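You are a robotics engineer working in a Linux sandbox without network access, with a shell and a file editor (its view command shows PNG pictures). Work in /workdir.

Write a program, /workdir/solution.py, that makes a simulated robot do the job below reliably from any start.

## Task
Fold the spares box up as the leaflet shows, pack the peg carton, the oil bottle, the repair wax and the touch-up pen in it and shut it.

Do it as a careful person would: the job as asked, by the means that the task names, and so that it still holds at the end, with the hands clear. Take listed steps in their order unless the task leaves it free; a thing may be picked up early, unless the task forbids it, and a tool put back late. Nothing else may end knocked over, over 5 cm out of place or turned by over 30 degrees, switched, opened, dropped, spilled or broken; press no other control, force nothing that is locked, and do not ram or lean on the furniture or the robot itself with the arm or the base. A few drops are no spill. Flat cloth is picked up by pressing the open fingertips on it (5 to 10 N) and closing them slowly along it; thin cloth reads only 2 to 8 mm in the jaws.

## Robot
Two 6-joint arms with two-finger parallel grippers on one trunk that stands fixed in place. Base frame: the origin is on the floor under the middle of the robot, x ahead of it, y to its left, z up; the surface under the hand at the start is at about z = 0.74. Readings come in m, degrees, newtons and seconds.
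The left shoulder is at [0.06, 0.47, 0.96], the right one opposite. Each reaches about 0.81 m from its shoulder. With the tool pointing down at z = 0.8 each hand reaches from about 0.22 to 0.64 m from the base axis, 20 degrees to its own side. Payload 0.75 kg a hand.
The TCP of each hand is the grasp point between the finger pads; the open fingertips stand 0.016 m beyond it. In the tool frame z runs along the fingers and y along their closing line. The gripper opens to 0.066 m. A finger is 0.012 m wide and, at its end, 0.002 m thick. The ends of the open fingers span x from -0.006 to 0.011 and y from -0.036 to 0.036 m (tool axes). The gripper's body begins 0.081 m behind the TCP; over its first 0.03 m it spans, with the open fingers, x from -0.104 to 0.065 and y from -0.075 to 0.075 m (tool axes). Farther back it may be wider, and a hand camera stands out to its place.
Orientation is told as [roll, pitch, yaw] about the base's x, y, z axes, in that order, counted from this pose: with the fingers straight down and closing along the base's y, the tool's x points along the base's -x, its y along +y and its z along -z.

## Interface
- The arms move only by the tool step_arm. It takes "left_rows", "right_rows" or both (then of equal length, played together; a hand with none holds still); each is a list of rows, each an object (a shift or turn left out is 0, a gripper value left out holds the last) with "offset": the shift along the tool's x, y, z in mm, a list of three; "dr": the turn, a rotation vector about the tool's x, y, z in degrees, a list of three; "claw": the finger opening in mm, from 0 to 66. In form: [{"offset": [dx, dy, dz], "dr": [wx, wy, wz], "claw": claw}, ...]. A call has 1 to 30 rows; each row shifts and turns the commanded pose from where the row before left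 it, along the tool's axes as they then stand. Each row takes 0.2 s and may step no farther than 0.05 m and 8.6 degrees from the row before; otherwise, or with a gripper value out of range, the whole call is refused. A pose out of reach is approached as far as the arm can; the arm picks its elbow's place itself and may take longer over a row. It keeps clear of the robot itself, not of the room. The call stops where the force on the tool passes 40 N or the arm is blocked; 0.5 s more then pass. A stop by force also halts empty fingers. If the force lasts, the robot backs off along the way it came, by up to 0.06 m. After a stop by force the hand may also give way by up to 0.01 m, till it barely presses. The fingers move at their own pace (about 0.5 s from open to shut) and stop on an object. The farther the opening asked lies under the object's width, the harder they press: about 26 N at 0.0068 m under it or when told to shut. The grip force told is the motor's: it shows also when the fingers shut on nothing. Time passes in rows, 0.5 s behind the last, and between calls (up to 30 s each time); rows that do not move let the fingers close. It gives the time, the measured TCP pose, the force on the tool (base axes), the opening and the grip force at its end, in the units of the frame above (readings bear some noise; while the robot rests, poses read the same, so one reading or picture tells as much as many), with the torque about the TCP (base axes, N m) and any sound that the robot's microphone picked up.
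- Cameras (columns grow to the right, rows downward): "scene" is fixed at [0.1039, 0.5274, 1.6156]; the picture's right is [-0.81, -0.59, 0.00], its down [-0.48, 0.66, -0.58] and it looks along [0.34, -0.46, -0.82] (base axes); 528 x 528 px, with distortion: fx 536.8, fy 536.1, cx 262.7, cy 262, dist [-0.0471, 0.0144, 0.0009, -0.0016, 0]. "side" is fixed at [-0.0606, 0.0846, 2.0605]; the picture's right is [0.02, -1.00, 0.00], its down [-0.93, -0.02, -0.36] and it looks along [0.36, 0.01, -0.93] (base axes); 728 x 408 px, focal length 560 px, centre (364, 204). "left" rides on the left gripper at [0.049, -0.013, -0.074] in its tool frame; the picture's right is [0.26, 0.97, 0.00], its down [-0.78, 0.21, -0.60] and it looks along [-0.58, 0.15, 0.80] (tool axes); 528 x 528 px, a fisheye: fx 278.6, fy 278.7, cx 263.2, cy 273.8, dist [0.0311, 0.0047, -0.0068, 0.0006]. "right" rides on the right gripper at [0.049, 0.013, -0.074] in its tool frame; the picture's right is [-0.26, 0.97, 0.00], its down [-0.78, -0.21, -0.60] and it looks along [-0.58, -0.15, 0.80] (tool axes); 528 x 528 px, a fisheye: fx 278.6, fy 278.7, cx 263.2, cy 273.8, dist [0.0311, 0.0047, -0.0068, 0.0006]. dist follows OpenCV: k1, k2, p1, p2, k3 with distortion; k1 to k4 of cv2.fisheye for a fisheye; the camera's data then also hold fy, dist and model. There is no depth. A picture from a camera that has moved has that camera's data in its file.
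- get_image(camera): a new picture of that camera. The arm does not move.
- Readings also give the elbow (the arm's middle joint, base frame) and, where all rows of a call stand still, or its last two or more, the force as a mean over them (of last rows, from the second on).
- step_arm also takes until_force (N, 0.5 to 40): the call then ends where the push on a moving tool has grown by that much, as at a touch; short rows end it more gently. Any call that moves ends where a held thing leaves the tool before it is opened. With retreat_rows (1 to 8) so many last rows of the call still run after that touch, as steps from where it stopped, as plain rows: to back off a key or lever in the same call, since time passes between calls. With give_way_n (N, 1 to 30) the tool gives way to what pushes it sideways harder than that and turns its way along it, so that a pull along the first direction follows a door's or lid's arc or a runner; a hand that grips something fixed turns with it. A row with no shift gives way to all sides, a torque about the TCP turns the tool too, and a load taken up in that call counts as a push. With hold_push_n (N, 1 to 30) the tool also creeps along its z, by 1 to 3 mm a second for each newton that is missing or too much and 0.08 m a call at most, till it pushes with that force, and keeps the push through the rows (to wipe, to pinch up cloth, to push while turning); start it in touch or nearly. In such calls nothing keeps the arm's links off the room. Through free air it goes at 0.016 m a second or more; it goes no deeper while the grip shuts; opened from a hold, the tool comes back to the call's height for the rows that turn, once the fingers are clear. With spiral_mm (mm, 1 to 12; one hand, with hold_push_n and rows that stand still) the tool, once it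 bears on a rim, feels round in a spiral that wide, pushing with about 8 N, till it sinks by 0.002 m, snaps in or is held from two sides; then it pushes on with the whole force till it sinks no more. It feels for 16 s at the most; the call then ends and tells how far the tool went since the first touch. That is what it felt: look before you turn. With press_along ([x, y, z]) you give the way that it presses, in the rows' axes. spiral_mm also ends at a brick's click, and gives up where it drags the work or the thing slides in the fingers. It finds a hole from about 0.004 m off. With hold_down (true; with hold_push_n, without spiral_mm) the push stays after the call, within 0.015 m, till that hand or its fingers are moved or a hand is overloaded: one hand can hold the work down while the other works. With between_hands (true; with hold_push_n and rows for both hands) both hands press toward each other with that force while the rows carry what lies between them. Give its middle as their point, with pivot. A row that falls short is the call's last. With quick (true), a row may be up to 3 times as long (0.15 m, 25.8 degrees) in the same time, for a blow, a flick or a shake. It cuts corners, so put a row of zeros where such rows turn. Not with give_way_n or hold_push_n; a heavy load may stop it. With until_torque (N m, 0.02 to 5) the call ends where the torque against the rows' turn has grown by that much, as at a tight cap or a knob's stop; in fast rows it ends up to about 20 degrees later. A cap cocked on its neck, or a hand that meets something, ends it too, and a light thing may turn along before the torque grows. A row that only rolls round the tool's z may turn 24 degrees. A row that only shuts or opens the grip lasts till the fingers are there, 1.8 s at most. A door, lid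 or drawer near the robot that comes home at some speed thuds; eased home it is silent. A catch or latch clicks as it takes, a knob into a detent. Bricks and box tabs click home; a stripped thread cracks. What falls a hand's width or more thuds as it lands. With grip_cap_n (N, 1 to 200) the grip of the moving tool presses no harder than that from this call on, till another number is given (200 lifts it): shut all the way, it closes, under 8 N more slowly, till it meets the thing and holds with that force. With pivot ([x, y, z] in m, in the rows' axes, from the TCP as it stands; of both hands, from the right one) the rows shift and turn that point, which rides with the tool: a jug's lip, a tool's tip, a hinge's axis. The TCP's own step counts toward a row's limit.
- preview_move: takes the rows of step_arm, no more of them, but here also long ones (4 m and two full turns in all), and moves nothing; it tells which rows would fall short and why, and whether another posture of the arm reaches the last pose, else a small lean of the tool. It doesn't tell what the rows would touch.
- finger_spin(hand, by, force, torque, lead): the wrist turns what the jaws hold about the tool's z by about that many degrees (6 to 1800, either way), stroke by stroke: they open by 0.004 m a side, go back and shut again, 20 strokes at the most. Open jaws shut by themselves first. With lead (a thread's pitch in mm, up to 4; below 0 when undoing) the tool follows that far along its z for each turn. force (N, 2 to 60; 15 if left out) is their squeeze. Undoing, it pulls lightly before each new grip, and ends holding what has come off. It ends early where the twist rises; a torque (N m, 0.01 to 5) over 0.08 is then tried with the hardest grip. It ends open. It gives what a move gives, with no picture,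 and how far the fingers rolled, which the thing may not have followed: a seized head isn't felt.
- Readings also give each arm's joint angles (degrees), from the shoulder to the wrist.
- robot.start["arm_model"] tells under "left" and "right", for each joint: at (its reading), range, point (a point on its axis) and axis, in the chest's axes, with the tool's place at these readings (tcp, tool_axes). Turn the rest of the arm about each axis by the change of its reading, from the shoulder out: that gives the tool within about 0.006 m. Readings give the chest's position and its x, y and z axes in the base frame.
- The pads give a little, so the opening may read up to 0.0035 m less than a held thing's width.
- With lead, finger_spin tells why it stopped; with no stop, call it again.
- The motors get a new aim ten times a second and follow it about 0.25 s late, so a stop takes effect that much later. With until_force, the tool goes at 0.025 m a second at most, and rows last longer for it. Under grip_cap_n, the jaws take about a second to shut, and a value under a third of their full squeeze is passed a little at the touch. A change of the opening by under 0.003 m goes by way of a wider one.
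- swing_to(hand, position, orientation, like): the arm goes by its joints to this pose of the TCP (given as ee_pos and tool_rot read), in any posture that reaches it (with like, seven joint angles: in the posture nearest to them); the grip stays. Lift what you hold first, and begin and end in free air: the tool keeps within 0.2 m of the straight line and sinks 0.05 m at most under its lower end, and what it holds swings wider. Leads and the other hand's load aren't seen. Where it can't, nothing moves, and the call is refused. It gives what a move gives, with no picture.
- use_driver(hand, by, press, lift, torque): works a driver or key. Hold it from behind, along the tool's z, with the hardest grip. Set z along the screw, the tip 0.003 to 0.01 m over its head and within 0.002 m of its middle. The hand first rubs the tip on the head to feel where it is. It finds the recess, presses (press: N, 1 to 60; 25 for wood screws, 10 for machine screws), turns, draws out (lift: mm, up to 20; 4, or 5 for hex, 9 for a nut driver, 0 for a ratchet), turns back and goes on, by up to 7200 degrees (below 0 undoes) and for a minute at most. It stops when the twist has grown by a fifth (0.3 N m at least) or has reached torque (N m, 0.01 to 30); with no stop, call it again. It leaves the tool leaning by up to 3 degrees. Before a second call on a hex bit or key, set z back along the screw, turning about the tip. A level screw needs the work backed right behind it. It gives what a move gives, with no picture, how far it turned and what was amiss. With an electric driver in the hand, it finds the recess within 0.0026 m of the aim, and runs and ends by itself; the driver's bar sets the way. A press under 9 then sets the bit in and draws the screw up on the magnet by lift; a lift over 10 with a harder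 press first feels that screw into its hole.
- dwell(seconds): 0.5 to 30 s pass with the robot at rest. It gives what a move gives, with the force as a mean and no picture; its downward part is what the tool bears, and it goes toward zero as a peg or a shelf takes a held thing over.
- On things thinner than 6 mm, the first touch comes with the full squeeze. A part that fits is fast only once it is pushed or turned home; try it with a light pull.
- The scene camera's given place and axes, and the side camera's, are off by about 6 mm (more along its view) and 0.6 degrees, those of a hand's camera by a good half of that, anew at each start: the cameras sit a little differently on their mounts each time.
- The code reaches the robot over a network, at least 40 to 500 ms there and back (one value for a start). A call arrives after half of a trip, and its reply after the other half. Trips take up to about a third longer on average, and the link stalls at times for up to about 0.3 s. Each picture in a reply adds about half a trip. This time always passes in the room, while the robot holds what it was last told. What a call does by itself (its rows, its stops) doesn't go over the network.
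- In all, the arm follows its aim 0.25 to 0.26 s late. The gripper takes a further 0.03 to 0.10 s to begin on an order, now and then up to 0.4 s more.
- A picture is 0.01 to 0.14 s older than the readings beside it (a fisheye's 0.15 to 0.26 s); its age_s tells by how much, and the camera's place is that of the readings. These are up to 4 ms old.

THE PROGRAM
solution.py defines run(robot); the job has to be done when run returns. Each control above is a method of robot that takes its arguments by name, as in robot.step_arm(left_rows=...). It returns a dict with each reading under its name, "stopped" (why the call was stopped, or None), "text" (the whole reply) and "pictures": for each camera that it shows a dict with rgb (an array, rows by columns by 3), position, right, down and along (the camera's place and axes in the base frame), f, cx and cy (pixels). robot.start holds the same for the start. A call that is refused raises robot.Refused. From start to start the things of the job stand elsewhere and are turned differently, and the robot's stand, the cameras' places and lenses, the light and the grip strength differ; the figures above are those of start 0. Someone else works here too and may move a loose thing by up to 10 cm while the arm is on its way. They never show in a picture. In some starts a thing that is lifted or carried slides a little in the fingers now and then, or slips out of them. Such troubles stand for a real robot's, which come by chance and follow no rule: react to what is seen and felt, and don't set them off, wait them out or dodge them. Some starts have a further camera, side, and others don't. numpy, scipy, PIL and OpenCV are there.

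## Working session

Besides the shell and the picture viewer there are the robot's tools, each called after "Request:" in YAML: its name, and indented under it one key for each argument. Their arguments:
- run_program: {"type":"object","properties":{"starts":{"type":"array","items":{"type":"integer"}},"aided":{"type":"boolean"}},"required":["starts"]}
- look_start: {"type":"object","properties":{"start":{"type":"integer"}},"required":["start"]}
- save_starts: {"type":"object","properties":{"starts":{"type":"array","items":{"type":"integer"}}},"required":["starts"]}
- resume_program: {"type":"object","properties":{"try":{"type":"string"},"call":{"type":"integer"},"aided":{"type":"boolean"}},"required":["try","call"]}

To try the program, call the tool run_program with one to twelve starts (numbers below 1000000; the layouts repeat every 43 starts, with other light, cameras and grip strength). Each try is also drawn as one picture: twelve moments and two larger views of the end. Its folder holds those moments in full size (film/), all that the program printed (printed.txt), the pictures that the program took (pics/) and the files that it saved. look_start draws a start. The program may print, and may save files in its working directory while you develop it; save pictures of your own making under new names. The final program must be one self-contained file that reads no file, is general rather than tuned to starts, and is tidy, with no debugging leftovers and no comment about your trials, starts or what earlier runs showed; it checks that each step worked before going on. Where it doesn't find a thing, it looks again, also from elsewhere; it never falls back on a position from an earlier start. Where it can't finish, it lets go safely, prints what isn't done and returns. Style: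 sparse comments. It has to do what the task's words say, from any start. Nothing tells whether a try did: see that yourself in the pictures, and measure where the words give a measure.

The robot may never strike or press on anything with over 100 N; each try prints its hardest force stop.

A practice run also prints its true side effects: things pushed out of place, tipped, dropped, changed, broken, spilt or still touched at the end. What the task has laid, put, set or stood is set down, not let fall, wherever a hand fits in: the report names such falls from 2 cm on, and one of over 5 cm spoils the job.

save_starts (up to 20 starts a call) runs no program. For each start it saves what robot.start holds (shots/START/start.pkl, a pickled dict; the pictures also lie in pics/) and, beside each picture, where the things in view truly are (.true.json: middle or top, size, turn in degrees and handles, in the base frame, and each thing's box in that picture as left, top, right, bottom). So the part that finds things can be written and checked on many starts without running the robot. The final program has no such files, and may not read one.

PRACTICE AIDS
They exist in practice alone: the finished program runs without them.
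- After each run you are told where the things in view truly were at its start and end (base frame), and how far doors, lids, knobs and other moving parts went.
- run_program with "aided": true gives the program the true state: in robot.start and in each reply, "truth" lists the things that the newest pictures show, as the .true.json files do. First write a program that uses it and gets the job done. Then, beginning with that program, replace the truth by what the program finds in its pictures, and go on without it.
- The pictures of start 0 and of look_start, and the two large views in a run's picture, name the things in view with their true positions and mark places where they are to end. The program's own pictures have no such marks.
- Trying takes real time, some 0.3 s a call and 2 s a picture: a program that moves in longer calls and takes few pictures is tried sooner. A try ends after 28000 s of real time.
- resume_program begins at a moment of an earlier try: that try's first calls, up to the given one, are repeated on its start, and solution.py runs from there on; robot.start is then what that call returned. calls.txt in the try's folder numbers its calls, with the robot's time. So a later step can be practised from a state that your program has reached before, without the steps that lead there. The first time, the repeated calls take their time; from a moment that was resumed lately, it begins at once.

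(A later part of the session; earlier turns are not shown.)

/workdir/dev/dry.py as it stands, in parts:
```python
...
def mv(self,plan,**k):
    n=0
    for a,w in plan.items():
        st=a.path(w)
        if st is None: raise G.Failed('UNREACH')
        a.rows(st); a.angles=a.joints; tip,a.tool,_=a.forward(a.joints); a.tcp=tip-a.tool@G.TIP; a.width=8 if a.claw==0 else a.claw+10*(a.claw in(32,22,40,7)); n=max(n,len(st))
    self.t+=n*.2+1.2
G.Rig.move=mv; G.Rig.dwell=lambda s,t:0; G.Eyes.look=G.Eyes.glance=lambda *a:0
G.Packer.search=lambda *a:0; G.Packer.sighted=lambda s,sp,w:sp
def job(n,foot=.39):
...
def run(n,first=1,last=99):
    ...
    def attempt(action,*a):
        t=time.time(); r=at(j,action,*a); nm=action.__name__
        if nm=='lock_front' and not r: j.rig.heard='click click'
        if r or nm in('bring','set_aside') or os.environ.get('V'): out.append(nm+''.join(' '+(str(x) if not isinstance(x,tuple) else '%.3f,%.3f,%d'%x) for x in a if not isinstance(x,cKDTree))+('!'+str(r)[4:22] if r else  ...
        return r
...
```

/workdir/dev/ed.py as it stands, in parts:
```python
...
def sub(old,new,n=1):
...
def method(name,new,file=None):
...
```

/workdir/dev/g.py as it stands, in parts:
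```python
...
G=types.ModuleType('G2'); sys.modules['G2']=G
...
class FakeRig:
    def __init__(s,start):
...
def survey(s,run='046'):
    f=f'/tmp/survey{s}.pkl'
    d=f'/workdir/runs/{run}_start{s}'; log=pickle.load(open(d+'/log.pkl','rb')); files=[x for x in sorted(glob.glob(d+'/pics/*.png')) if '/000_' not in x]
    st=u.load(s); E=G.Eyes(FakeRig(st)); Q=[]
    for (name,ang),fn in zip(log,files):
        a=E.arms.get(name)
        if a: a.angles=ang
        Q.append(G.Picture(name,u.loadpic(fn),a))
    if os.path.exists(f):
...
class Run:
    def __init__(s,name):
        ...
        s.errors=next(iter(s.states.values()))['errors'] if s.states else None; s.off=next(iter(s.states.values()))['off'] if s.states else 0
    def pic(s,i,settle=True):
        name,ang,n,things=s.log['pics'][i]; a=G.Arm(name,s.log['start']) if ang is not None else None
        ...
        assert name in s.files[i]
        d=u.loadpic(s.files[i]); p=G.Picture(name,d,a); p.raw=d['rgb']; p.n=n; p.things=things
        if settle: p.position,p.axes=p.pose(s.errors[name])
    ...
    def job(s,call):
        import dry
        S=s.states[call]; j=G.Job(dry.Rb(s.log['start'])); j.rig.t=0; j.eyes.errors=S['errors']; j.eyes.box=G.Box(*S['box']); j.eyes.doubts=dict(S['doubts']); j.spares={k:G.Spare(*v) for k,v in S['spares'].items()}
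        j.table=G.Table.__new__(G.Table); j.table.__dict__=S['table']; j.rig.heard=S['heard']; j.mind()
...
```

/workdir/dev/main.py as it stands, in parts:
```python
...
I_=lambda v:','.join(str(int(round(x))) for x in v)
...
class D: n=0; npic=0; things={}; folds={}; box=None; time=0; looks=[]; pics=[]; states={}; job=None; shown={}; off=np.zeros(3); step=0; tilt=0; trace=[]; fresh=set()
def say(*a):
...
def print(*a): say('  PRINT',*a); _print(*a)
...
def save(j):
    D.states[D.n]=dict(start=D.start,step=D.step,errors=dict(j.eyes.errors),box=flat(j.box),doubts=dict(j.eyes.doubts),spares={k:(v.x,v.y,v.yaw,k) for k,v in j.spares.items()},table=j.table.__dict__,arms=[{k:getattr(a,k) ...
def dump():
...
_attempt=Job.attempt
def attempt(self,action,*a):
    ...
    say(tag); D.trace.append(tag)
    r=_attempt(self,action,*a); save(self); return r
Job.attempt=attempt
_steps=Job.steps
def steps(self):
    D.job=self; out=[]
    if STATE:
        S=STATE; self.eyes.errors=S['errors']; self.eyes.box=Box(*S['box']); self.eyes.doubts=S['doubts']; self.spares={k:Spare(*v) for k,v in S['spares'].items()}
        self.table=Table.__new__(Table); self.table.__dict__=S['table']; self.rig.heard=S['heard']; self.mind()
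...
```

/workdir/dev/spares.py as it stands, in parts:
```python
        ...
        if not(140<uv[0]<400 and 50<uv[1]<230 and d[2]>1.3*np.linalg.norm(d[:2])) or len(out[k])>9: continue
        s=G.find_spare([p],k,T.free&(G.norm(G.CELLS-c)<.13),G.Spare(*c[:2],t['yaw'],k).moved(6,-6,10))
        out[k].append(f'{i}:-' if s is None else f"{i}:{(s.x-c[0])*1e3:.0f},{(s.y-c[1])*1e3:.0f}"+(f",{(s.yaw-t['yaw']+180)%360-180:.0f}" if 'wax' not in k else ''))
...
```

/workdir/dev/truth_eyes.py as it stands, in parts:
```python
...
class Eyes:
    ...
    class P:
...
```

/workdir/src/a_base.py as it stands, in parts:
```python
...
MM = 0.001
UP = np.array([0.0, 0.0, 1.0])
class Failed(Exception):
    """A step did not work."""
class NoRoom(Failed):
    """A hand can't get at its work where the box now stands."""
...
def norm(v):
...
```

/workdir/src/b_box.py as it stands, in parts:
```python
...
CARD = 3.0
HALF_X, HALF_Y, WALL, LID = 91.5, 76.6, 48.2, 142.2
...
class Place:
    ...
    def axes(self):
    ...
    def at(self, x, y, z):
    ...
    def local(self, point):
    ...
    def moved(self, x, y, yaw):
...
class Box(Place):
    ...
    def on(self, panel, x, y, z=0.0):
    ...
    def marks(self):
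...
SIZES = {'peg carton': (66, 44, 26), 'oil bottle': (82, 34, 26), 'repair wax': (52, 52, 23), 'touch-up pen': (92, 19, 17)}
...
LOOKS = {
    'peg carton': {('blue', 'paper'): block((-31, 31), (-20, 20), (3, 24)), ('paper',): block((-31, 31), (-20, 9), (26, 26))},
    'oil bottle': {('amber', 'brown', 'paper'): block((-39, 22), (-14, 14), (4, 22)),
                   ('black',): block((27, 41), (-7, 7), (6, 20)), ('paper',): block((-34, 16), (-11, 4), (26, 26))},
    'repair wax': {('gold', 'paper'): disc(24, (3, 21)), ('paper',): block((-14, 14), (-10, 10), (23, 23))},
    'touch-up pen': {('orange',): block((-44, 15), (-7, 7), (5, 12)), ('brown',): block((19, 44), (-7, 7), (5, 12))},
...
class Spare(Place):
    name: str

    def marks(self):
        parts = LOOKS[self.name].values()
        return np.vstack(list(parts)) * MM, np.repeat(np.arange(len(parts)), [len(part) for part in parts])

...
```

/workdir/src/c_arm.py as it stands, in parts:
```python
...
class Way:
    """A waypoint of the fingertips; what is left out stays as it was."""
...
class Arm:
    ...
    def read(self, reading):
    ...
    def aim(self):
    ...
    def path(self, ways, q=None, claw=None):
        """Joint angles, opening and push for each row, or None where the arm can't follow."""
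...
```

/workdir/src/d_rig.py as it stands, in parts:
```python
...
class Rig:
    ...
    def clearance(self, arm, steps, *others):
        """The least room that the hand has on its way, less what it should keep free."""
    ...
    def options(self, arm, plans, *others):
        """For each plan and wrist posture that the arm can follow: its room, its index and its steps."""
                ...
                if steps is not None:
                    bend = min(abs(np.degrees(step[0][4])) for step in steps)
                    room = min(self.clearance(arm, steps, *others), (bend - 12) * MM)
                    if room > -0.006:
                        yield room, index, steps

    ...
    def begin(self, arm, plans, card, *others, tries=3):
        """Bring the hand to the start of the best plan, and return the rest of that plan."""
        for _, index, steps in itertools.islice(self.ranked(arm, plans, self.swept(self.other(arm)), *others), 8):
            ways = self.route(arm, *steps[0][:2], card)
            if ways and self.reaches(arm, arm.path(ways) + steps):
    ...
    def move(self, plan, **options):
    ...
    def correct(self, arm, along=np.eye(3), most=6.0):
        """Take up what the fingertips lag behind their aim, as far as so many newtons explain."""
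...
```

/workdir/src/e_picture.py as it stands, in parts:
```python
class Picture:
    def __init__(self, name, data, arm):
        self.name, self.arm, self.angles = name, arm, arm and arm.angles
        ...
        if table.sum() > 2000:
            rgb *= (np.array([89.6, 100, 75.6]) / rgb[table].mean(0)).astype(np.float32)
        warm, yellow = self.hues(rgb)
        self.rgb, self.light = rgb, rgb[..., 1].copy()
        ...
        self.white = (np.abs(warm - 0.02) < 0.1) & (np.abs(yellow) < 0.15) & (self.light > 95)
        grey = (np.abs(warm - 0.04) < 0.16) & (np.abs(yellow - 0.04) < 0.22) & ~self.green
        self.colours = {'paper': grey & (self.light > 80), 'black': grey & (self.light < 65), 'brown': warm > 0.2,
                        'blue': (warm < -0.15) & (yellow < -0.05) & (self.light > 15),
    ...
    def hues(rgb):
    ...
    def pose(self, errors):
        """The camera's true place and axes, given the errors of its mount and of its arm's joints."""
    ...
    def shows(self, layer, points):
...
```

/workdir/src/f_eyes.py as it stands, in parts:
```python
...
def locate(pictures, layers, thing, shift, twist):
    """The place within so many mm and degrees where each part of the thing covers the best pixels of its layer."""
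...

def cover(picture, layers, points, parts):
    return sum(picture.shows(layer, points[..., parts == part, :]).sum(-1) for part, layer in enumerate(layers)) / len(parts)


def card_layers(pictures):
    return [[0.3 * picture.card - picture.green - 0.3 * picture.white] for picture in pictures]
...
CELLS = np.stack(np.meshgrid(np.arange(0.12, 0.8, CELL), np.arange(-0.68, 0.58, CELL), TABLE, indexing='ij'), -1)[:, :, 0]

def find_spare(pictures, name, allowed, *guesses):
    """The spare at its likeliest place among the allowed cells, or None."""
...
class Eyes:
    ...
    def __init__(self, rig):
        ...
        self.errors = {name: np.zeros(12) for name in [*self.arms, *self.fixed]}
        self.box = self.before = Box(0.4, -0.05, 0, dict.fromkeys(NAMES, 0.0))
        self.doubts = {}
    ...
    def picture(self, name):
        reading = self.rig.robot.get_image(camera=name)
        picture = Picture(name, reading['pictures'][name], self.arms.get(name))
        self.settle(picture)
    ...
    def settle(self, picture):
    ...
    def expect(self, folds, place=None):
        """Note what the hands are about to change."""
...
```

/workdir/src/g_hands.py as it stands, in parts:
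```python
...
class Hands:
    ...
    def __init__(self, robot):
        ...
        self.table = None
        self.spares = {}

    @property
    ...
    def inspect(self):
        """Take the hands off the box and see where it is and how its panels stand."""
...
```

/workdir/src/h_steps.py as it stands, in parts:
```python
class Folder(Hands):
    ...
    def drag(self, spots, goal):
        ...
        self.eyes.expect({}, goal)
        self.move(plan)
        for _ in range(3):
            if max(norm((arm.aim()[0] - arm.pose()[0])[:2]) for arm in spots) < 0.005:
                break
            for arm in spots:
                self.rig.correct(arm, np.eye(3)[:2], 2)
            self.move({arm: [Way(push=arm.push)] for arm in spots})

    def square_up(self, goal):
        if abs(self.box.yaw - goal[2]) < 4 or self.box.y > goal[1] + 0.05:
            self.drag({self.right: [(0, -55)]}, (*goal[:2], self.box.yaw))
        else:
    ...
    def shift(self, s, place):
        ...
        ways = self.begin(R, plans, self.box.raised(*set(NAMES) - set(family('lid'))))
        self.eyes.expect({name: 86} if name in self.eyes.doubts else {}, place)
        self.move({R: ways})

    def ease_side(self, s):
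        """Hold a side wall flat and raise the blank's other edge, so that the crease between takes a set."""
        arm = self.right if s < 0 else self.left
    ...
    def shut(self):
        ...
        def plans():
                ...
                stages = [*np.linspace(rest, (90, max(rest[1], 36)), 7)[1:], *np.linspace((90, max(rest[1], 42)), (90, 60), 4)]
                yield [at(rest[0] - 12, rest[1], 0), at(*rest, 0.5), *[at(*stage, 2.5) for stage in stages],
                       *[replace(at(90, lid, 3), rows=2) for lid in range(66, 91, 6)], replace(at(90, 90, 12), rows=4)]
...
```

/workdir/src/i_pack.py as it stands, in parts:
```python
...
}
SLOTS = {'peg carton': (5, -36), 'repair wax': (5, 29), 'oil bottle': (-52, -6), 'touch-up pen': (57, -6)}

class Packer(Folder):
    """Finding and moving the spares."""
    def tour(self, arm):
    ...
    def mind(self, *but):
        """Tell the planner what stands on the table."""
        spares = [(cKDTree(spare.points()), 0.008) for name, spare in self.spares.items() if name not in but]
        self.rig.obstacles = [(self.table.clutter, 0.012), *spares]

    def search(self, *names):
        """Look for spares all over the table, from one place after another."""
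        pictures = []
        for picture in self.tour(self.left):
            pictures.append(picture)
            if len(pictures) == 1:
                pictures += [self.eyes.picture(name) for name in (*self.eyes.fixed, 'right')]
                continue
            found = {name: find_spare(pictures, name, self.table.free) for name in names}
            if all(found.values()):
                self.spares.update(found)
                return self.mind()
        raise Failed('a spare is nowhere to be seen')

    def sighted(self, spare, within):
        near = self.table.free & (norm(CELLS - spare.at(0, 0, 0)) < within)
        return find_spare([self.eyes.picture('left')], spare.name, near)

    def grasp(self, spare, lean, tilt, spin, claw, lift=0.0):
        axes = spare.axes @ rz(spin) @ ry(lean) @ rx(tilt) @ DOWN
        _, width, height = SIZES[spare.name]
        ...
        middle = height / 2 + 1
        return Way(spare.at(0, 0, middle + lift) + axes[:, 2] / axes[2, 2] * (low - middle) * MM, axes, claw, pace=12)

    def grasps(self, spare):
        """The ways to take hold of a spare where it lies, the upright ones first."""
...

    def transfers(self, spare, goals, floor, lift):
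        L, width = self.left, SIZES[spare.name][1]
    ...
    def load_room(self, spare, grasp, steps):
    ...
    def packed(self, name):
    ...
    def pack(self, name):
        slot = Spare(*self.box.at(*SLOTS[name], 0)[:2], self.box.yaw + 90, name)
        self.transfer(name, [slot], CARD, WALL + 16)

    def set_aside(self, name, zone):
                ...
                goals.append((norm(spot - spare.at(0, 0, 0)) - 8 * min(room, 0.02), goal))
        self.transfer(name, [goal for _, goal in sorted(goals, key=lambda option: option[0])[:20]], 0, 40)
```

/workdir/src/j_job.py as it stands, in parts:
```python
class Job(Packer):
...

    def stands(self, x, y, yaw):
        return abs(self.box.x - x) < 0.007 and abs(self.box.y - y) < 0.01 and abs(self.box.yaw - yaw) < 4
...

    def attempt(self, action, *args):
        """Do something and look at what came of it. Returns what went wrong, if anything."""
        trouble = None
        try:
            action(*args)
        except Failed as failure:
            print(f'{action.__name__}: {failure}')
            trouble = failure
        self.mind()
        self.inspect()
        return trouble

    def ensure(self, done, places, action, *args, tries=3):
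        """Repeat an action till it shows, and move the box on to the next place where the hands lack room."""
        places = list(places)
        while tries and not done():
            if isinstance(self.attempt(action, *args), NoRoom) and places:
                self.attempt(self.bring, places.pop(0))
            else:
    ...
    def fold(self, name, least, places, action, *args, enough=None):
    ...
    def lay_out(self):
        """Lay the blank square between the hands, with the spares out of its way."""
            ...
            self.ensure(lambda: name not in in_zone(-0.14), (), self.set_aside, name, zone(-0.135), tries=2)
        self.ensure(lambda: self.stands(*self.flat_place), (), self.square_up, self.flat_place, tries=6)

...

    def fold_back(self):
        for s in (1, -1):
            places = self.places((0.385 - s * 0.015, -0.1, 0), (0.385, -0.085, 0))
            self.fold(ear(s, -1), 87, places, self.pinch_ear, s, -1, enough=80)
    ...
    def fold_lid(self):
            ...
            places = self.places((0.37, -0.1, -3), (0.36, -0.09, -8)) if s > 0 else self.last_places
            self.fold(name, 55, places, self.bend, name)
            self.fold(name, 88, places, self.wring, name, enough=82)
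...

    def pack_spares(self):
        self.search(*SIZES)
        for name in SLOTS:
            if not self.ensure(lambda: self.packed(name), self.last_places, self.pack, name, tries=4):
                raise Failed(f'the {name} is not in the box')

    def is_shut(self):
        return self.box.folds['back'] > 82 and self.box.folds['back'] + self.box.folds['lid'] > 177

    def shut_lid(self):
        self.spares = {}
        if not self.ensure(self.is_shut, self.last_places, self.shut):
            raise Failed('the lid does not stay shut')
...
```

View /workdir/v/a.png

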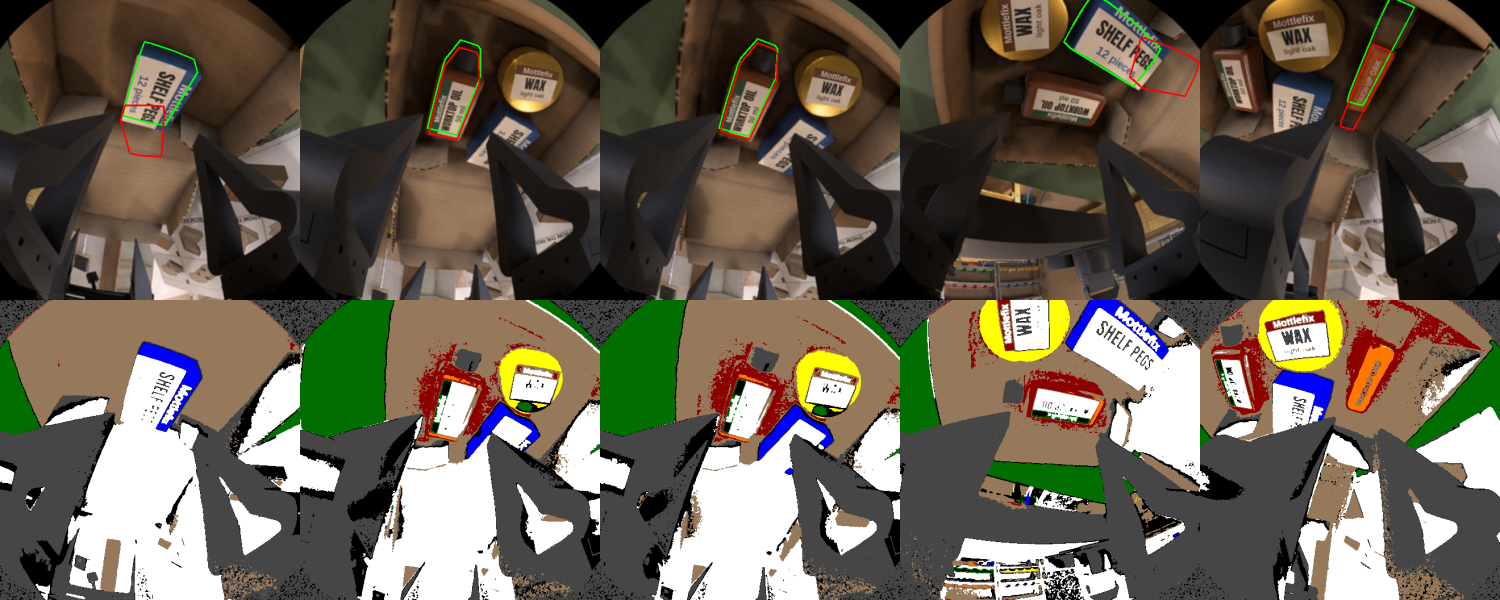

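```bash
cd /workdir/dev; python3 - <<'E'
from ed import *
sub("def __init__(self, name, data, arm):","def __init__(self, name, data, arm, tones):")
sub("""            rgb *= (np.array([89.6, 100, 75.6]) / rgb[table].mean(0)).astype(np.float32)
""","""            tones.append(rgb[table].mean(0))
        if tones:
            rgb *= (np.array([89.6, 100, 75.6]) / np.median(tones[:10], 0)).astype(np.float32)
""")
sub("Picture(name, reading['pictures'][name], self.arms.get(name))","Picture(name, reading['pictures'][name], self.arms.get(name), self.tones[name])")
sub("        self.box = self.before = Box(0.4","        self.tones = {name: [] for name in self.errors}\n        self.box = self.before = Box(0.4")
sub("grey = (np.abs(warm - 0.04) < 0.16) & (np.abs(yellow - 0.04) < 0.22) & ~self.green","grey = (np.abs(warm - 0.03) < 0.14) & (np.abs(yellow - 0.02) < 0.19) & ~self.green")
sub("grey & (self.light > 80), 'black': grey & (self.light < 65)","grey & (self.light > 65), 'black': grey & (self.light < 65)")
method('find_spare','''
def key_colour(picture, name):
    return picture.colours[next(iter(LOOKS[name]))[0]]


def match_spare(pictures, guess, shift=16, twist=25):
    """How well the pictures show the spare near the guess (above 0 if they do), and where."""
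    keys = [key_colour(picture, guess.name) for picture in pictures]
    layers = [[np.where(np.any([p.colours[colour] for colour in colours], 0), 0.7 + 0.3 * key, -1.0 * p.green)
               for colours in LOOKS[guess.name]] for p, key in zip(pictures, keys)]
    spare = locate(pictures, layers, guess, shift, twist)
    points, parts = spare.points(), spare.marks()[1]
    return sum(max(cover(p, own, points, parts) - 0.45 + 3 * min(p.shows(key, points).mean() - 0.2, 0), 0)
               for p, own, key in zip(pictures, layers, keys)), spare


def find_spare(pictures, name, allowed):
    """The spare at its likeliest place among the allowed cells, or None."""
    votes = sum(picture.shows(key_colour(picture, name), CELLS + 0.014 * UP) for picture in pictures)
    votes, found = ndimage.gaussian_filter(votes, 3.5) * allowed, [(0, None)]
    while len(found) < 7 and votes.max() > 0.08:
        spot = CELLS[np.unravel_index(votes.argmax(), votes.shape)]
        votes *= (norm(CELLS - spot) > 0.06) & (votes > votes.max() / 3)
        found += [match_spare(pictures, Spare(*spot[:2], yaw, name), 30, 80) for yaw in (0, 180)]
    return max(found, key=lambda option: option[0])[1]
''')
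sub("errors=dict(j.eyes.errors),box","errors=dict(j.eyes.errors),tones=j.eyes.tones,box")
sub("self.eyes.errors=S['errors']; self.eyes.box=Box","self.eyes.errors=S['errors']; self.eyes.tones=S['tones']; self.eyes.box=self.eyes.before=Box")
s=open('g.py').read()
s=s.replace("p=G.Picture(name,d,a);","p=G.Picture(name,d,a,s.tones[name]);").replace("    def pic(s,i,settle=True):","""        s.tones=next(iter(s.states.values())).get('tones') if s.states else None
        if s.tones is None: s.tones={k:[] for k in('left','right','scene','side')}
    def pic(s,i,settle=True):""").replace("j.eyes.box=G.Box(*S['box'])","j.eyes.box=j.eyes.before=G.Box(*S['box'])")
open('g.py','w').write(s)
s=open('spares.py').read()
s=s.replace("s=G.find_spare([p],k,T.free&(G.norm(G.CELLS-c)<.13),G.Spare(*c[:2],t['yaw'],k).moved(6,-6,10))","s=G.find_spare([p],k,T.free&(G.norm(G.CELLS-c)<.13)) if c[1]>.01 else G.Spare(*c[:2],t['yaw'],k).moved(6,-6,10)\n        if s: w,s=G.match_spare([p],s); out[k].append(f'<{w*100:.0f}>')")
open('spares.py','w').write(s)
from g import *
for n in('047_start9','047_start2','047_start16','049*'):
    r=Run(n)
    if n!='049*': [r.pic(i) for i in range(23)]; tones=r.tones
    for S in r.states.values(): S['tones']=tones
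    pickle.dump(r.log,open(r.d+'/log.pkl','wb'))
E
export OMP_NUM_THREADS=1 OPENBLAS_NUM_THREADS=1; python3 looks.py 049* 047_start16 047_start9 047_start2 > /tmp/a.txt 2>&1 & python3 spares.py '049*' 047_start16 047_start9 047_start2; wait; cat /tmp/a.txt
```

```text
049* peg <10> 44:-2,-0,178 <5> 62:1,-2,-4 <4> 76:2,-2,0 <3> 78:2,-2,0 <0> 80:3,-5,0
049* oil 44:- <17> 48:-3,-2,1 <24> 71:-2,1,1 <21> 72:13,2,11 <29> 76:4,-3,5 <21> 77:12,-0,6
049* rep <20> 48:-2,-0 <26> 66:-3,-0 <25> 67:0,-3 <20> 79:1,0 <18> 91:3,-5
049* tou <20> 48:2,-0,1 <27> 90:5,-0,1 <33> 91:4,-6,0
047_start16 peg <10> 11:-3,-0,176
047_start16 oil 11:- <21> 12:-1,-1,1 19:- <4> 20:-1,0,-1
047_start16 rep <20> 12:-1,0
047_start16 tou <18> 12:2,-0,1
047_start9 peg
047_start9 oil <13> 12:2,-1,-1
047_start9 rep <19> 12:2,-2 <22> 20:1,-1
047_start9 tou
047_start2 peg <26> 14:-1,-1,-2 19:- <1> 20:0,3,-179 <27> 23:-1,-1,0 <27> 24:2,-0,-0
047_start2 oil 12:- <14> 13:2,-0,-1 19:- <14> 20:0,-1,3
047_start2 rep <23> 14:-1,-0 <20> 20:2,3
047_start2 tou <30> 13:-0,-1,1
049* 70 69 68 69[#373 [1.3 0.4 0.7] near back ear95/100] 68 67 69 68 68 69 70[#487 [0.6 1.1 0.1] near wing98/93] 74 70 72 72 73 72 69 68 69 69 72 72 68[#685 [ 0.6  2.3 -0.1] near back ear102/90 far back ear105/89](10s) 63[#708 [0.6 1.4 0.5] near back ear102/89 far back ear105/89](11s) 59[#731 [0.  0.5 0.9] lid46/50 flap73/66 far back ear106/89](11s)
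047_start16 79 70 69 68 68 69 68 63(4s) 67 69 69 70 70 75 70 71 69 69 67
047_start9 78 79 77 77 74
047_start2 76 82 82 80 81 80 77 70 72 77
```

```bash
cd /workdir/dev && export OMP_NUM_THREADS=1 OPENBLAS_NUM_THREADS=1; python3 - <<'E'
from g import *
def st(p,pts,bright=False):
    v=p.shows(p.rgb,pts)+1e-3
    if bright: v=v[v[:,1]>np.median(v[:,1])]
    w,y=p.hues(v); return '(%.2f %.2f %d)'%(np.median(w),np.median(y),np.median(v[:,1]))
for n,L in(('049*',{'peg carton':(44,61,62,76,80),'oil bottle':(44,48,71,72,76,77,91)}),('047_start9',{'oil bottle':(12,),'repair wax':(12,20)}),('047_start2',{'peg carton':(14,19,20,23,24),'oil bottle':(12,13,19,20)})):
    r=Run(n)
    for k,I in L.items():
        o=[]
        for i in I:
            p=r.pic(i); t=p.things[k]; g=G.Spare(*(t['centre'][:2]+r.off[:2]),t['yaw'],k); pa=g.marks()[1]; P=g.points()
            o.append(f'{i}'+st(p,P[pa==pa.max()],1)+(' cap'+st(p,P[pa==1]) if 'oil' in k else '')+' k%.2f'%p.shows(G.key_colour(p,k),P).mean())
        print(n,k,*o)
r=Run('049*'); b=r.job(568).box
print([st(r.pic(i),np.array([b.on(pn,x,y) for x in range(-20,20,4)])) for i in(62,72,80) for pn,y in(('back',-100),('lid',-150),('lid',-200))])
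E
```

```text
049* peg carton 44(0.02 0.02 214) k0.08 61(0.02 0.02 213) k0.10 62(0.09 0.11 203) k0.14 76(0.09 0.11 209) k0.16 80(0.09 0.11 185) k0.13
049* oil bottle 44(0.01 0.03 210) cap(0.01 0.03 58) k0.11 48(0.01 0.03 218) cap(0.05 0.05 52) k0.19 71(0.02 0.02 210) cap(0.03 0.04 51) k0.14 72(0.09 0.11 196) cap(0.20 0.19 29) k0.21 76(0.10 0.12 195) cap(0.10 0.06 37) k0.23 77(0.09 0.11 201) cap(0.23 0.20 26) k0.24 91(0.10 0.12 170) cap(0.16 0.15 31) k0.36
047_start9 oil bottle 12(0.05 0.09 159) cap(0.11 0.20 64) k0.25
047_start9 repair wax 12(0.07 0.10 184) k0.33 20(0.07 0.10 204) k0.37
047_start2 peg carton 14(0.04 0.07 249) k0.16 19(0.04 0.07 234) k0.05 20(0.04 0.07 229) k0.09 23(0.05 0.08 239) k0.11 24(0.06 0.08 214) k0.10
047_start2 oil bottle 12(0.06 0.11 169) cap(0.08 0.12 61) k0.12 13(0.06 0.08 211) cap(0.04 0.08 61) k0.19 19(0.06 0.08 210) cap(0.06 0.12 58) k0.16 20(0.06 0.11 177) cap(0.08 0.15 67) k0.21
['(0.19 0.23 88)', '(0.17 0.22 131)', '(0.17 0.22 133)', '(0.18 0.23 90)', '(0.17 0.22 137)', '(0.16 0.22 142)', '(0.18 0.23 90)', '(0.16 0.22 139)', '(0.00 0.00 0)']
```

```bash
cd /workdir/dev; python3 - <<'E'
from ed import *
sub("grey = (np.abs(warm - 0.03) < 0.14) & (np.abs(yellow - 0.02) < 0.19) & ~self.green","paper = (np.abs(warm - 0.02) < 0.13) & (np.abs(yellow - 0.02) < 0.17) & (self.light > 110)")
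sub("""{'paper': grey & (self.light > 65), 'black': grey & (self.light < 65), 'brown': warm > 0.2,
""","""{'paper': cv2.morphologyEx(np.uint8(paper), cv2.MORPH_CLOSE, np.ones((7, 7))) > 0,
                        'black': (self.light < 75) & (yellow < 0.3) & (warm < 0.28) & ~self.green,
                        'brown': warm > 0.2,
""")
sub("3 * min(p.shows(key, points).mean() - 0.2, 0)","8 * min(p.shows(key, points).mean() - 0.06, 0)")
E
export OMP_NUM_THREADS=1 OPENBLAS_NUM_THREADS=1; python3 spares.py '049*' 047_start16 047_start9 047_start2
```

```text
049* peg <28> 44:-4,-0,-3 <29> 62:1,-1,0 <29> 76:6,-3,2 <29> 78:6,-3,1 <29> 80:5,-2,1
049* oil <20> 44:-1,1,1 <22> 48:-1,-0,1 <25> 71:-2,1,-1 <21> 72:9,-1,9 <31> 76:4,-2,3
049* rep <19> 48:-2,-0 <26> 66:-3,-0 <26> 67:0,-3 <23> 79:1,0 <22> 91:2,-6
049* tou <20> 48:2,-0,1 <27> 90:5,-0,1 <33> 91:4,-6,0
047_start16 peg <25> 11:-4,-0,-4
047_start16 oil <19> 11:-1,1,1 <23> 12:-2,-1,1 <18> 19:-2,0,1 <22> 20:-1,0,-1
047_start16 rep <19> 12:-1,0
047_start16 tou <18> 12:2,-0,1
047_start9 peg
047_start9 oil <16> 12:2,-0,-1
047_start9 rep <19> 12:2,-2 <21> 20:1,-2
047_start9 tou
047_start2 peg <30> 14:-2,-1,0 <26> 19:-1,-1,-2 <24> 20:-1,1,5 <31> 23:-1,-1,0 <31> 24:2,1,-0
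047_start2 oil <16> 12:1,-0,-1 <19> 13:3,-0,-1 <16> 19:1,-0,-0 <19> 20:1,-1,-0
047_start2 rep <22> 14:-1,1 <18> 20:2,3
047_start2 tou <30> 13:-0,-1,1
```

```bash
cd /workdir/dev; python3 - <<'E'
from ed import *
method('cover','''
def cover(picture, layers, points, parts):
    shares = [picture.shows(layer, points[..., parts == part, :]).mean(-1) for part, layer in enumerate(layers)]
    return np.average(shares, 0, np.sqrt(np.bincount(parts)))
''')
sub("""    name: str

    def marks""","""    name: str
    floor: float = 0.0

    def marks""")
sub("        return np.vstack(list(parts)) * MM, np.repeat(np.arange(len(parts)), [len(part) for part in parts])","        return (np.vstack(parts) + self.floor * UP) * MM, np.repeat(np.arange(len(parts)), [len(part) for part in parts])")
sub("parts = LOOKS[self.name].values()","parts = list(LOOKS[self.name].values())")
sub("def find_spare(pictures, name, allowed):","def find_spare(pictures, name, allowed, *guesses):")
sub("""    return max(found, key=lambda option: option[0])[1]""","""    return max(found + [match_spare(pictures, guess) for guess in guesses], key=lambda option: option[0])[1]""")
sub("SLOTS = {'peg carton': (5, -36), 'repair wax': (5, 29), 'oil bottle': (-52, -6), 'touch-up pen': (57, -6)}",
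    "SLOTS = {'repair wax': (6, -46), 'peg carton': (6, 20), 'oil bottle': (-49, -6), 'touch-up pen': (55, -6)}")
method('search','''
    def search(self, *names):
        """Look for spares all over the table, from one place after another."""
        pictures = []
        for picture in self.tour(self.left):
            pictures.append(picture)
            if len(pictures) == 1:
                pictures += [self.eyes.picture(name) for name in (*self.eyes.fixed, 'right')]
                continue
            names = [name for name in names if not self.note(find_spare(pictures, name, self.table.free))]
            if not names:
                return self.mind()
        raise Failed(f'the {names[0]} is nowhere to be seen')

    def note(self, spare):
        if spare:
            x, y, _ = self.box.local(spare.at(0, 0, 0))
            self.spares[spare.name] = replace(spare, floor=CARD * (abs(x) < HALF_X and abs(y) < HALF_Y))
        return spare
''')
method('sighted','''
    def sighted(self, spare):
        """Note where the left hand sees a spare that should lie under it."""
        pictures = [self.eyes.picture('left')]
        worth, seen = match_spare(pictures, spare)
        if worth < 0.1 or not spare.floor:
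            seen = find_spare(pictures, spare.name, self.table.free & (norm(CELLS - spare.at(0, 0, 0)) < 0.13), spare)
        return self.note(seen)
''')
sub("Way(spare.at(0, 0, middle + lift) +","Way(spare.at(0, 0, spare.floor + middle + lift) +")
method('transfers','''
    def transfers(self, spare, goals, lift):
        L, loose = self.left, SIZES[spare.name][1] + 9
        for (lean, tilt, spin), take in self.grasps(spare):
            for goal, flip in itertools.product(goals, (0, 180)):
                def there(height, claw=None):
                    return self.grasp(goal, lean, 0, flip, claw, height)
                up, over = self.grasp(spare, lean, tilt, spin, None, lift), replace(there(lift), pace=18)
                for carry in ([replace(up, at=(up.at + over.at) / 2, pace=18), over], [over]):
                    ways = [*take, Way(claw=loose - 9, rows=5), up, *carry, there(30), replace(there(0), pace=7),
                            Way(push=-4 * UP, rows=2), Way(claw=loose, rows=4), there(55)]
                    steps = next((option[2] for option in self.rig.options(L, [ways]) if option[0] > -0.004), None)
                    if steps and self.load_room(spare, take[-1], steps[len(L.path(take, steps[0][0])):]) > 0.004:
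                        yield goal.moved(0, 0, flip - spin), ways
''')
method('transfer','''
    def transfer(self, name, goals, lift):
        """Pick a spare up and set it down at one of the goals."""
        L = self.left
        for _ in range(5):
            self.mind(name)
            spare = self.spares[name]
            goal, ways = next(self.transfers(spare, goals, lift), (None, None))
            if goal is None:
                raise NoRoom(f'the left hand has no way to carry the {name}')
            ways = self.begin(L, [ways])
            self.settle(L)
            seen = self.sighted(spare)
            if not seen:
                self.search(name)
            elif np.percentile(cKDTree(spare.points()).query(seen.points())[0], 95) < 0.005:
                break
        else:
            raise Failed(f'the {name} is not where it seemed')
        self.move({L: [replace(ways[0], at=ways[0].at + seen.at(0, 0, 0) - spare.at(0, 0, 0)), Way(claw=0, rows=5)]})
        if L.width < 8:
            raise Failed(f'the fingers missed the {name}')
        self.move({L: ways[2:-4]})
        self.settle(L)
        self.move({L: ways[-4:]})
        if not self.sighted(goal):
            self.search(name)
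''')
sub("""        slot = Spare(*self.box.at(*SLOTS[name], 0)[:2], self.box.yaw + 90, name)
        self.transfer(name, [slot], CARD, WALL + 16)""","""        self.transfer(name, [Spare(*self.box.at(*SLOTS[name], 0)[:2], self.box.yaw + 90, name, CARD)], WALL + 15)""")
sub("[:20]], 0, 40)","[:20]], 40)")
sub("""        \"\"\"Bring the hand to the start of the best plan, and return the rest of that plan.\"\"\"
""","""        \"\"\"Bring the hand to the start of the best plan, and return the rest of that plan.\"\"\"
        arm.trim = np.zeros(6)
""")
sub("""                    bend = min(abs(np.degrees(step[0][4])) for step in steps)
                    room = min(self.clearance(arm, steps, *others), (bend - 12) * MM)
""","""                    elbow, wrist = np.degrees(np.abs([step[0][[2, 4]] for step in steps]).min(0))
                    room = min(self.clearance(arm, steps, *others), (wrist - 12) * MM, (elbow - 22) / 3 * MM)
""")
sub("""        self.move(plan)
        for _ in range(3):
            if max(norm((arm.aim()[0] - arm.pose()[0])[:2]) for arm in spots) < 0.005:
                break
            for arm in spots:
                self.rig.correct(arm, np.eye(3)[:2], 2)
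            self.move({arm: [Way(push=arm.push)] for arm in spots})
""","""        self.move(plan)
        self.catch_up(*spots)

    def catch_up(self, *arms):
        for _ in range(3):
            if max(norm((arm.aim()[0] - arm.pose()[0])[:2]) for arm in arms) < 0.004:
                break
            for arm in arms:
                self.rig.correct(arm, np.eye(3)[:2], 2)
            self.move({arm: [Way(push=arm.push)] for arm in arms})
""")
sub("""        self.eyes.expect({name: 86} if name in self.eyes.doubts else {}, place)
        self.move({R: ways})
""","""        self.eyes.expect({name: 86} if name in self.eyes.doubts else {}, place)
        self.move({R: ways[:-2]})
        self.catch_up(R)
        self.move({R: ways[-2:]})
""")
sub("""                yield [at(rest[0] - 12, rest[1], 0), at(*rest, 0.5),""","""                first = at(*rest, 0.5)
                yield [Way(first.at - 0.035 * self.box.axes[:, 1], first.axes, 0), first,""")
# job
method('attempt','''
    def attempt(self, action, *args):
        """Do something and look at what came of it. Returns what went wrong, if anything."""
        trouble, box, aboard = None, self.box, [spare for spare in self.spares.values() if spare.floor]
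        try:
            action(*args)
        except Failed as failure:
            print(f'{action.__name__}: {failure}')
            trouble = failure
        self.mind()
        self.inspect()
        for spare in aboard:
            if self.spares[spare.name] is spare:
                x, y, _ = self.box.at(*box.local(spare.at(0, 0, 0)))
                self.note(Spare(x, y, spare.yaw + self.box.yaw - box.yaw, spare.name))
        self.mind()
        return trouble
''','j_')
sub("""        places = list(places)
""","""        places = sorted(places, key=self.taken)
""")
sub("""    def stands(self, x, y, yaw):""","""    def taken(self, place):
        \"\"\"Whether the box would touch something there.\"\"\"
        others = np.vstack([self.table.clutter.data, *[spare.points() for spare in self.spares.values() if not spare.floor]])
        return cKDTree(others).query(Box(*place, self.box.folds).points())[0].min() < 0.008

    def go(self, place, tries=1):
        self.ensure(lambda: self.stands(*place), (), self.bring, place, tries=tries)

    def stands(self, x, y, yaw):""")
sub("        self.ensure(lambda: self.stands(*self.flat_place), (), self.square_up, self.flat_place, tries=6)","        self.go(self.flat_place, 6)")
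sub("""    def fold_back(self):
""","""    def fold_back(self):
        self.go(*self.places((0.37, -0.1, -3)))
""")
sub("""            self.fold(name, 55, places, self.bend, name)""","""            if s < 0:
                self.go(places[0])
            self.fold(name, 55, places, self.bend, name)""")
method('pack_spares','''
    def pack_spares(self):
        places = self.places((0.355, -0.03, 20), (0.36, -0.055, 18), (0.37, -0.065, 10), margin=0.1) + self.last_places
        self.search(*SIZES)
        for name in SLOTS:
            if not self.ensure(lambda: self.packed(name), places, self.pack, name, tries=4):
                raise Failed(f'the {name} is not in the box')
''')
sub("""        self.spares = {}
        if not self.ensure(self.is_shut""","""        if not self.ensure(self.is_shut""")
sub("""        spares = [(cKDTree(spare.points()), 0.008) for name, spare in self.spares.items() if name not in but]
""","""        spares = [(cKDTree(spare.points()), 0.002 if spare.floor else 0.008)
                  for name, spare in self.spares.items() if name not in but]
""")
sub("""    r=_attempt(self,action,*a); save(self); return r""","""    r=_attempt(self,action,*a); save(self)
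    if D.box and action.__name__ in('pack','shut'):
        T=Place(*D.box); say('     ',*[f"{k[:3]}{I_(self.box.local(v.at(0,0,0))[:2])}/{I_([*T.local(np.array(D.things[k]['centre'])),(D.things[k]['yaw']-T.yaw)%180-90])}" for k,v in self.spares.items() if v.floor and k in D.things])
    return r""")
s=open('dry.py').read()
s=s.replace("G.Packer.sighted=lambda s,sp,w:sp","G.Packer.sighted=lambda s,sp:s.note(sp)").replace("a.width=8 if a.claw==0 else a.claw+10*(a.claw in(32,22,40,7))","a.width=8.5 if a.claw==0 else a.claw").replace("nm=='lock_front'","nm=='roll_front'").replace("nm in('bring','set_aside')","nm in('set_aside',)")
open('dry.py','w').write(s)
E
cat > all.sh <<'E'
export OMP_NUM_THREADS=1 OPENBLAS_NUM_THREADS=1; cd /workdir/dev
python3 dry.py 0 1 2 3 4 5 6 7 8 9 > /tmp/d1.txt 2>&1 & python3 dry.py 10 11 12 13 14 15 16 17 18 19 > /tmp/d2.txt 2>&1; wait; cat /tmp/d1.txt /tmp/d2.txt | sed 's/hands have no room/nr/g; s/left hand has no w/nw/g' | cut -c1-260
E
time sh all.sh
```

```text
Still running in the background as job /tmp/bash_jobs.1000/efc58d1a65c0 (pid 7025).
```

```bash
sleep 60; cat /tmp/d1.txt /tmp/d2.txt | sed 's/hands have no room/nr/g; s/left hand has no w/nw/g' | cut -c1-260
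```

```text
0 e0.188 OK 926 
1 e0.188 OK 935 set_aside touch-up pen
2 e0.188 OK 992 set_aside peg carton[9s]; roll_front!nr; roll_front!nr; roll_front!nr
3 e0.188 OK 916 
4 e0.236 OK 933 set_aside repair wax
5 e0.188 OK 929 
6 e0.236 OK 935 
7 e0.188 OK 911 
8 e0.236 OK 929 
9 e0.288 OK 925 fold_ear 1 1!nr
10 e0.188 OK 936 set_aside peg carton[13s]
11 e0.236 OK 917 
12 e0.236 OK 935 set_aside peg carton[11s]
13 e0.188 OK 902 
14 e0.188 OK 905 
15 e0.188 OK 897 
16 e0.188 OK 923 
17 e0.188 OK 905 
18 e0.188 OK 910 
```

```bash
kill -- -$(cat /tmp/bash_jobs.1000/efc58d1a65c0/pid); cd /workdir/dev; export OMP_NUM_THREADS=1 OPENBLAS_NUM_THREADS=1; timeout 200 python3 - <<'E'
from dry import *
j=job(19)
def tr(name,goals,lift):
    j.mind(name); sp=j.spares[name]; print(name,sp,[(round(g.x,2),round(g.y,2),g.yaw) for g in goals]); t=time.time()
    print([h for h,_ in j.grasps(sp)],time.time()-t,flush=True); j.spares[name]=goals[0]
j.transfer=tr; j.lay_out()
E
```

```text
peg carton Spare(x=0.244, y=0.018, yaw=65.0, name='peg carton', floor=0.0) [(np.float64(0.25), np.float64(0.09), 45), (np.float64(0.25), np.float64(0.1), 0), (np.float64(0.25), np.float64(0.1), 45), (np.float64(0.25), np.float64(0.1), 135), (np.float64(0.26), np.float64(0.1), 0), (np.float64(0.26), np.float64(0.1), 45), (np.float64(0.25), np.float64(0.08), 45), (np.float64(0.28), np.float64(0.1), 0), (np.float64(0.25), np.float64(0.1), 90), (np.float64(0.25), np.float64(0.11), 0), (np.float64(0.25), np.float64(0.11), 45), (np.float64(0.25), np.float64(0.11), 90), (np.float64(0.25), np.float64(0.11), 135), (np.float64(0.26), np.float64(0.11), 0), (np.float64(0.26), np.float64(0.11), 45), (np.float64(0.26), np.float64(0.11), 90), (np.float64(0.26), np.float64(0.11), 135), (np.float64(0.28), np.float64(0.11),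 0), (np.float64(0.28), np.float64(0.11), 90), (np.float64(0.26), np.float64(0.09), 45)]
[(12, 0, 0), (24, 0, 0), (-24, 0, 180), (0, 10, 0), (0, -10, 180), (32, 0, 0), (-32, 0, 180), (12, 10, 0), (-12, 10, 0), (-12, -10, 180), (24, 10, 0), (-24, -10, 180), (0, 20, 0), (0, -20, 180), (32, 10, 0), (-32, -10, 180), (12, 20, 0), (12, -20, 180), (-12, 20, 0), (-12, -20, 180), (24, 20, 0), (-24, -20, 180), (32, 20, 0), (-32, -20, 180)] 1.1986513137817383
```

```bash
cd /workdir/dev; export OMP_NUM_THREADS=1 OPENBLAS_NUM_THREADS=1; time timeout 300 python3 dry.py 19; cd ..; python3 dev/mk.py
```

```text
19 e0.188 OK 929 set_aside peg carton[13s]
real	1m3.968s
user	1m3.794s
sys	0m0.087s
```

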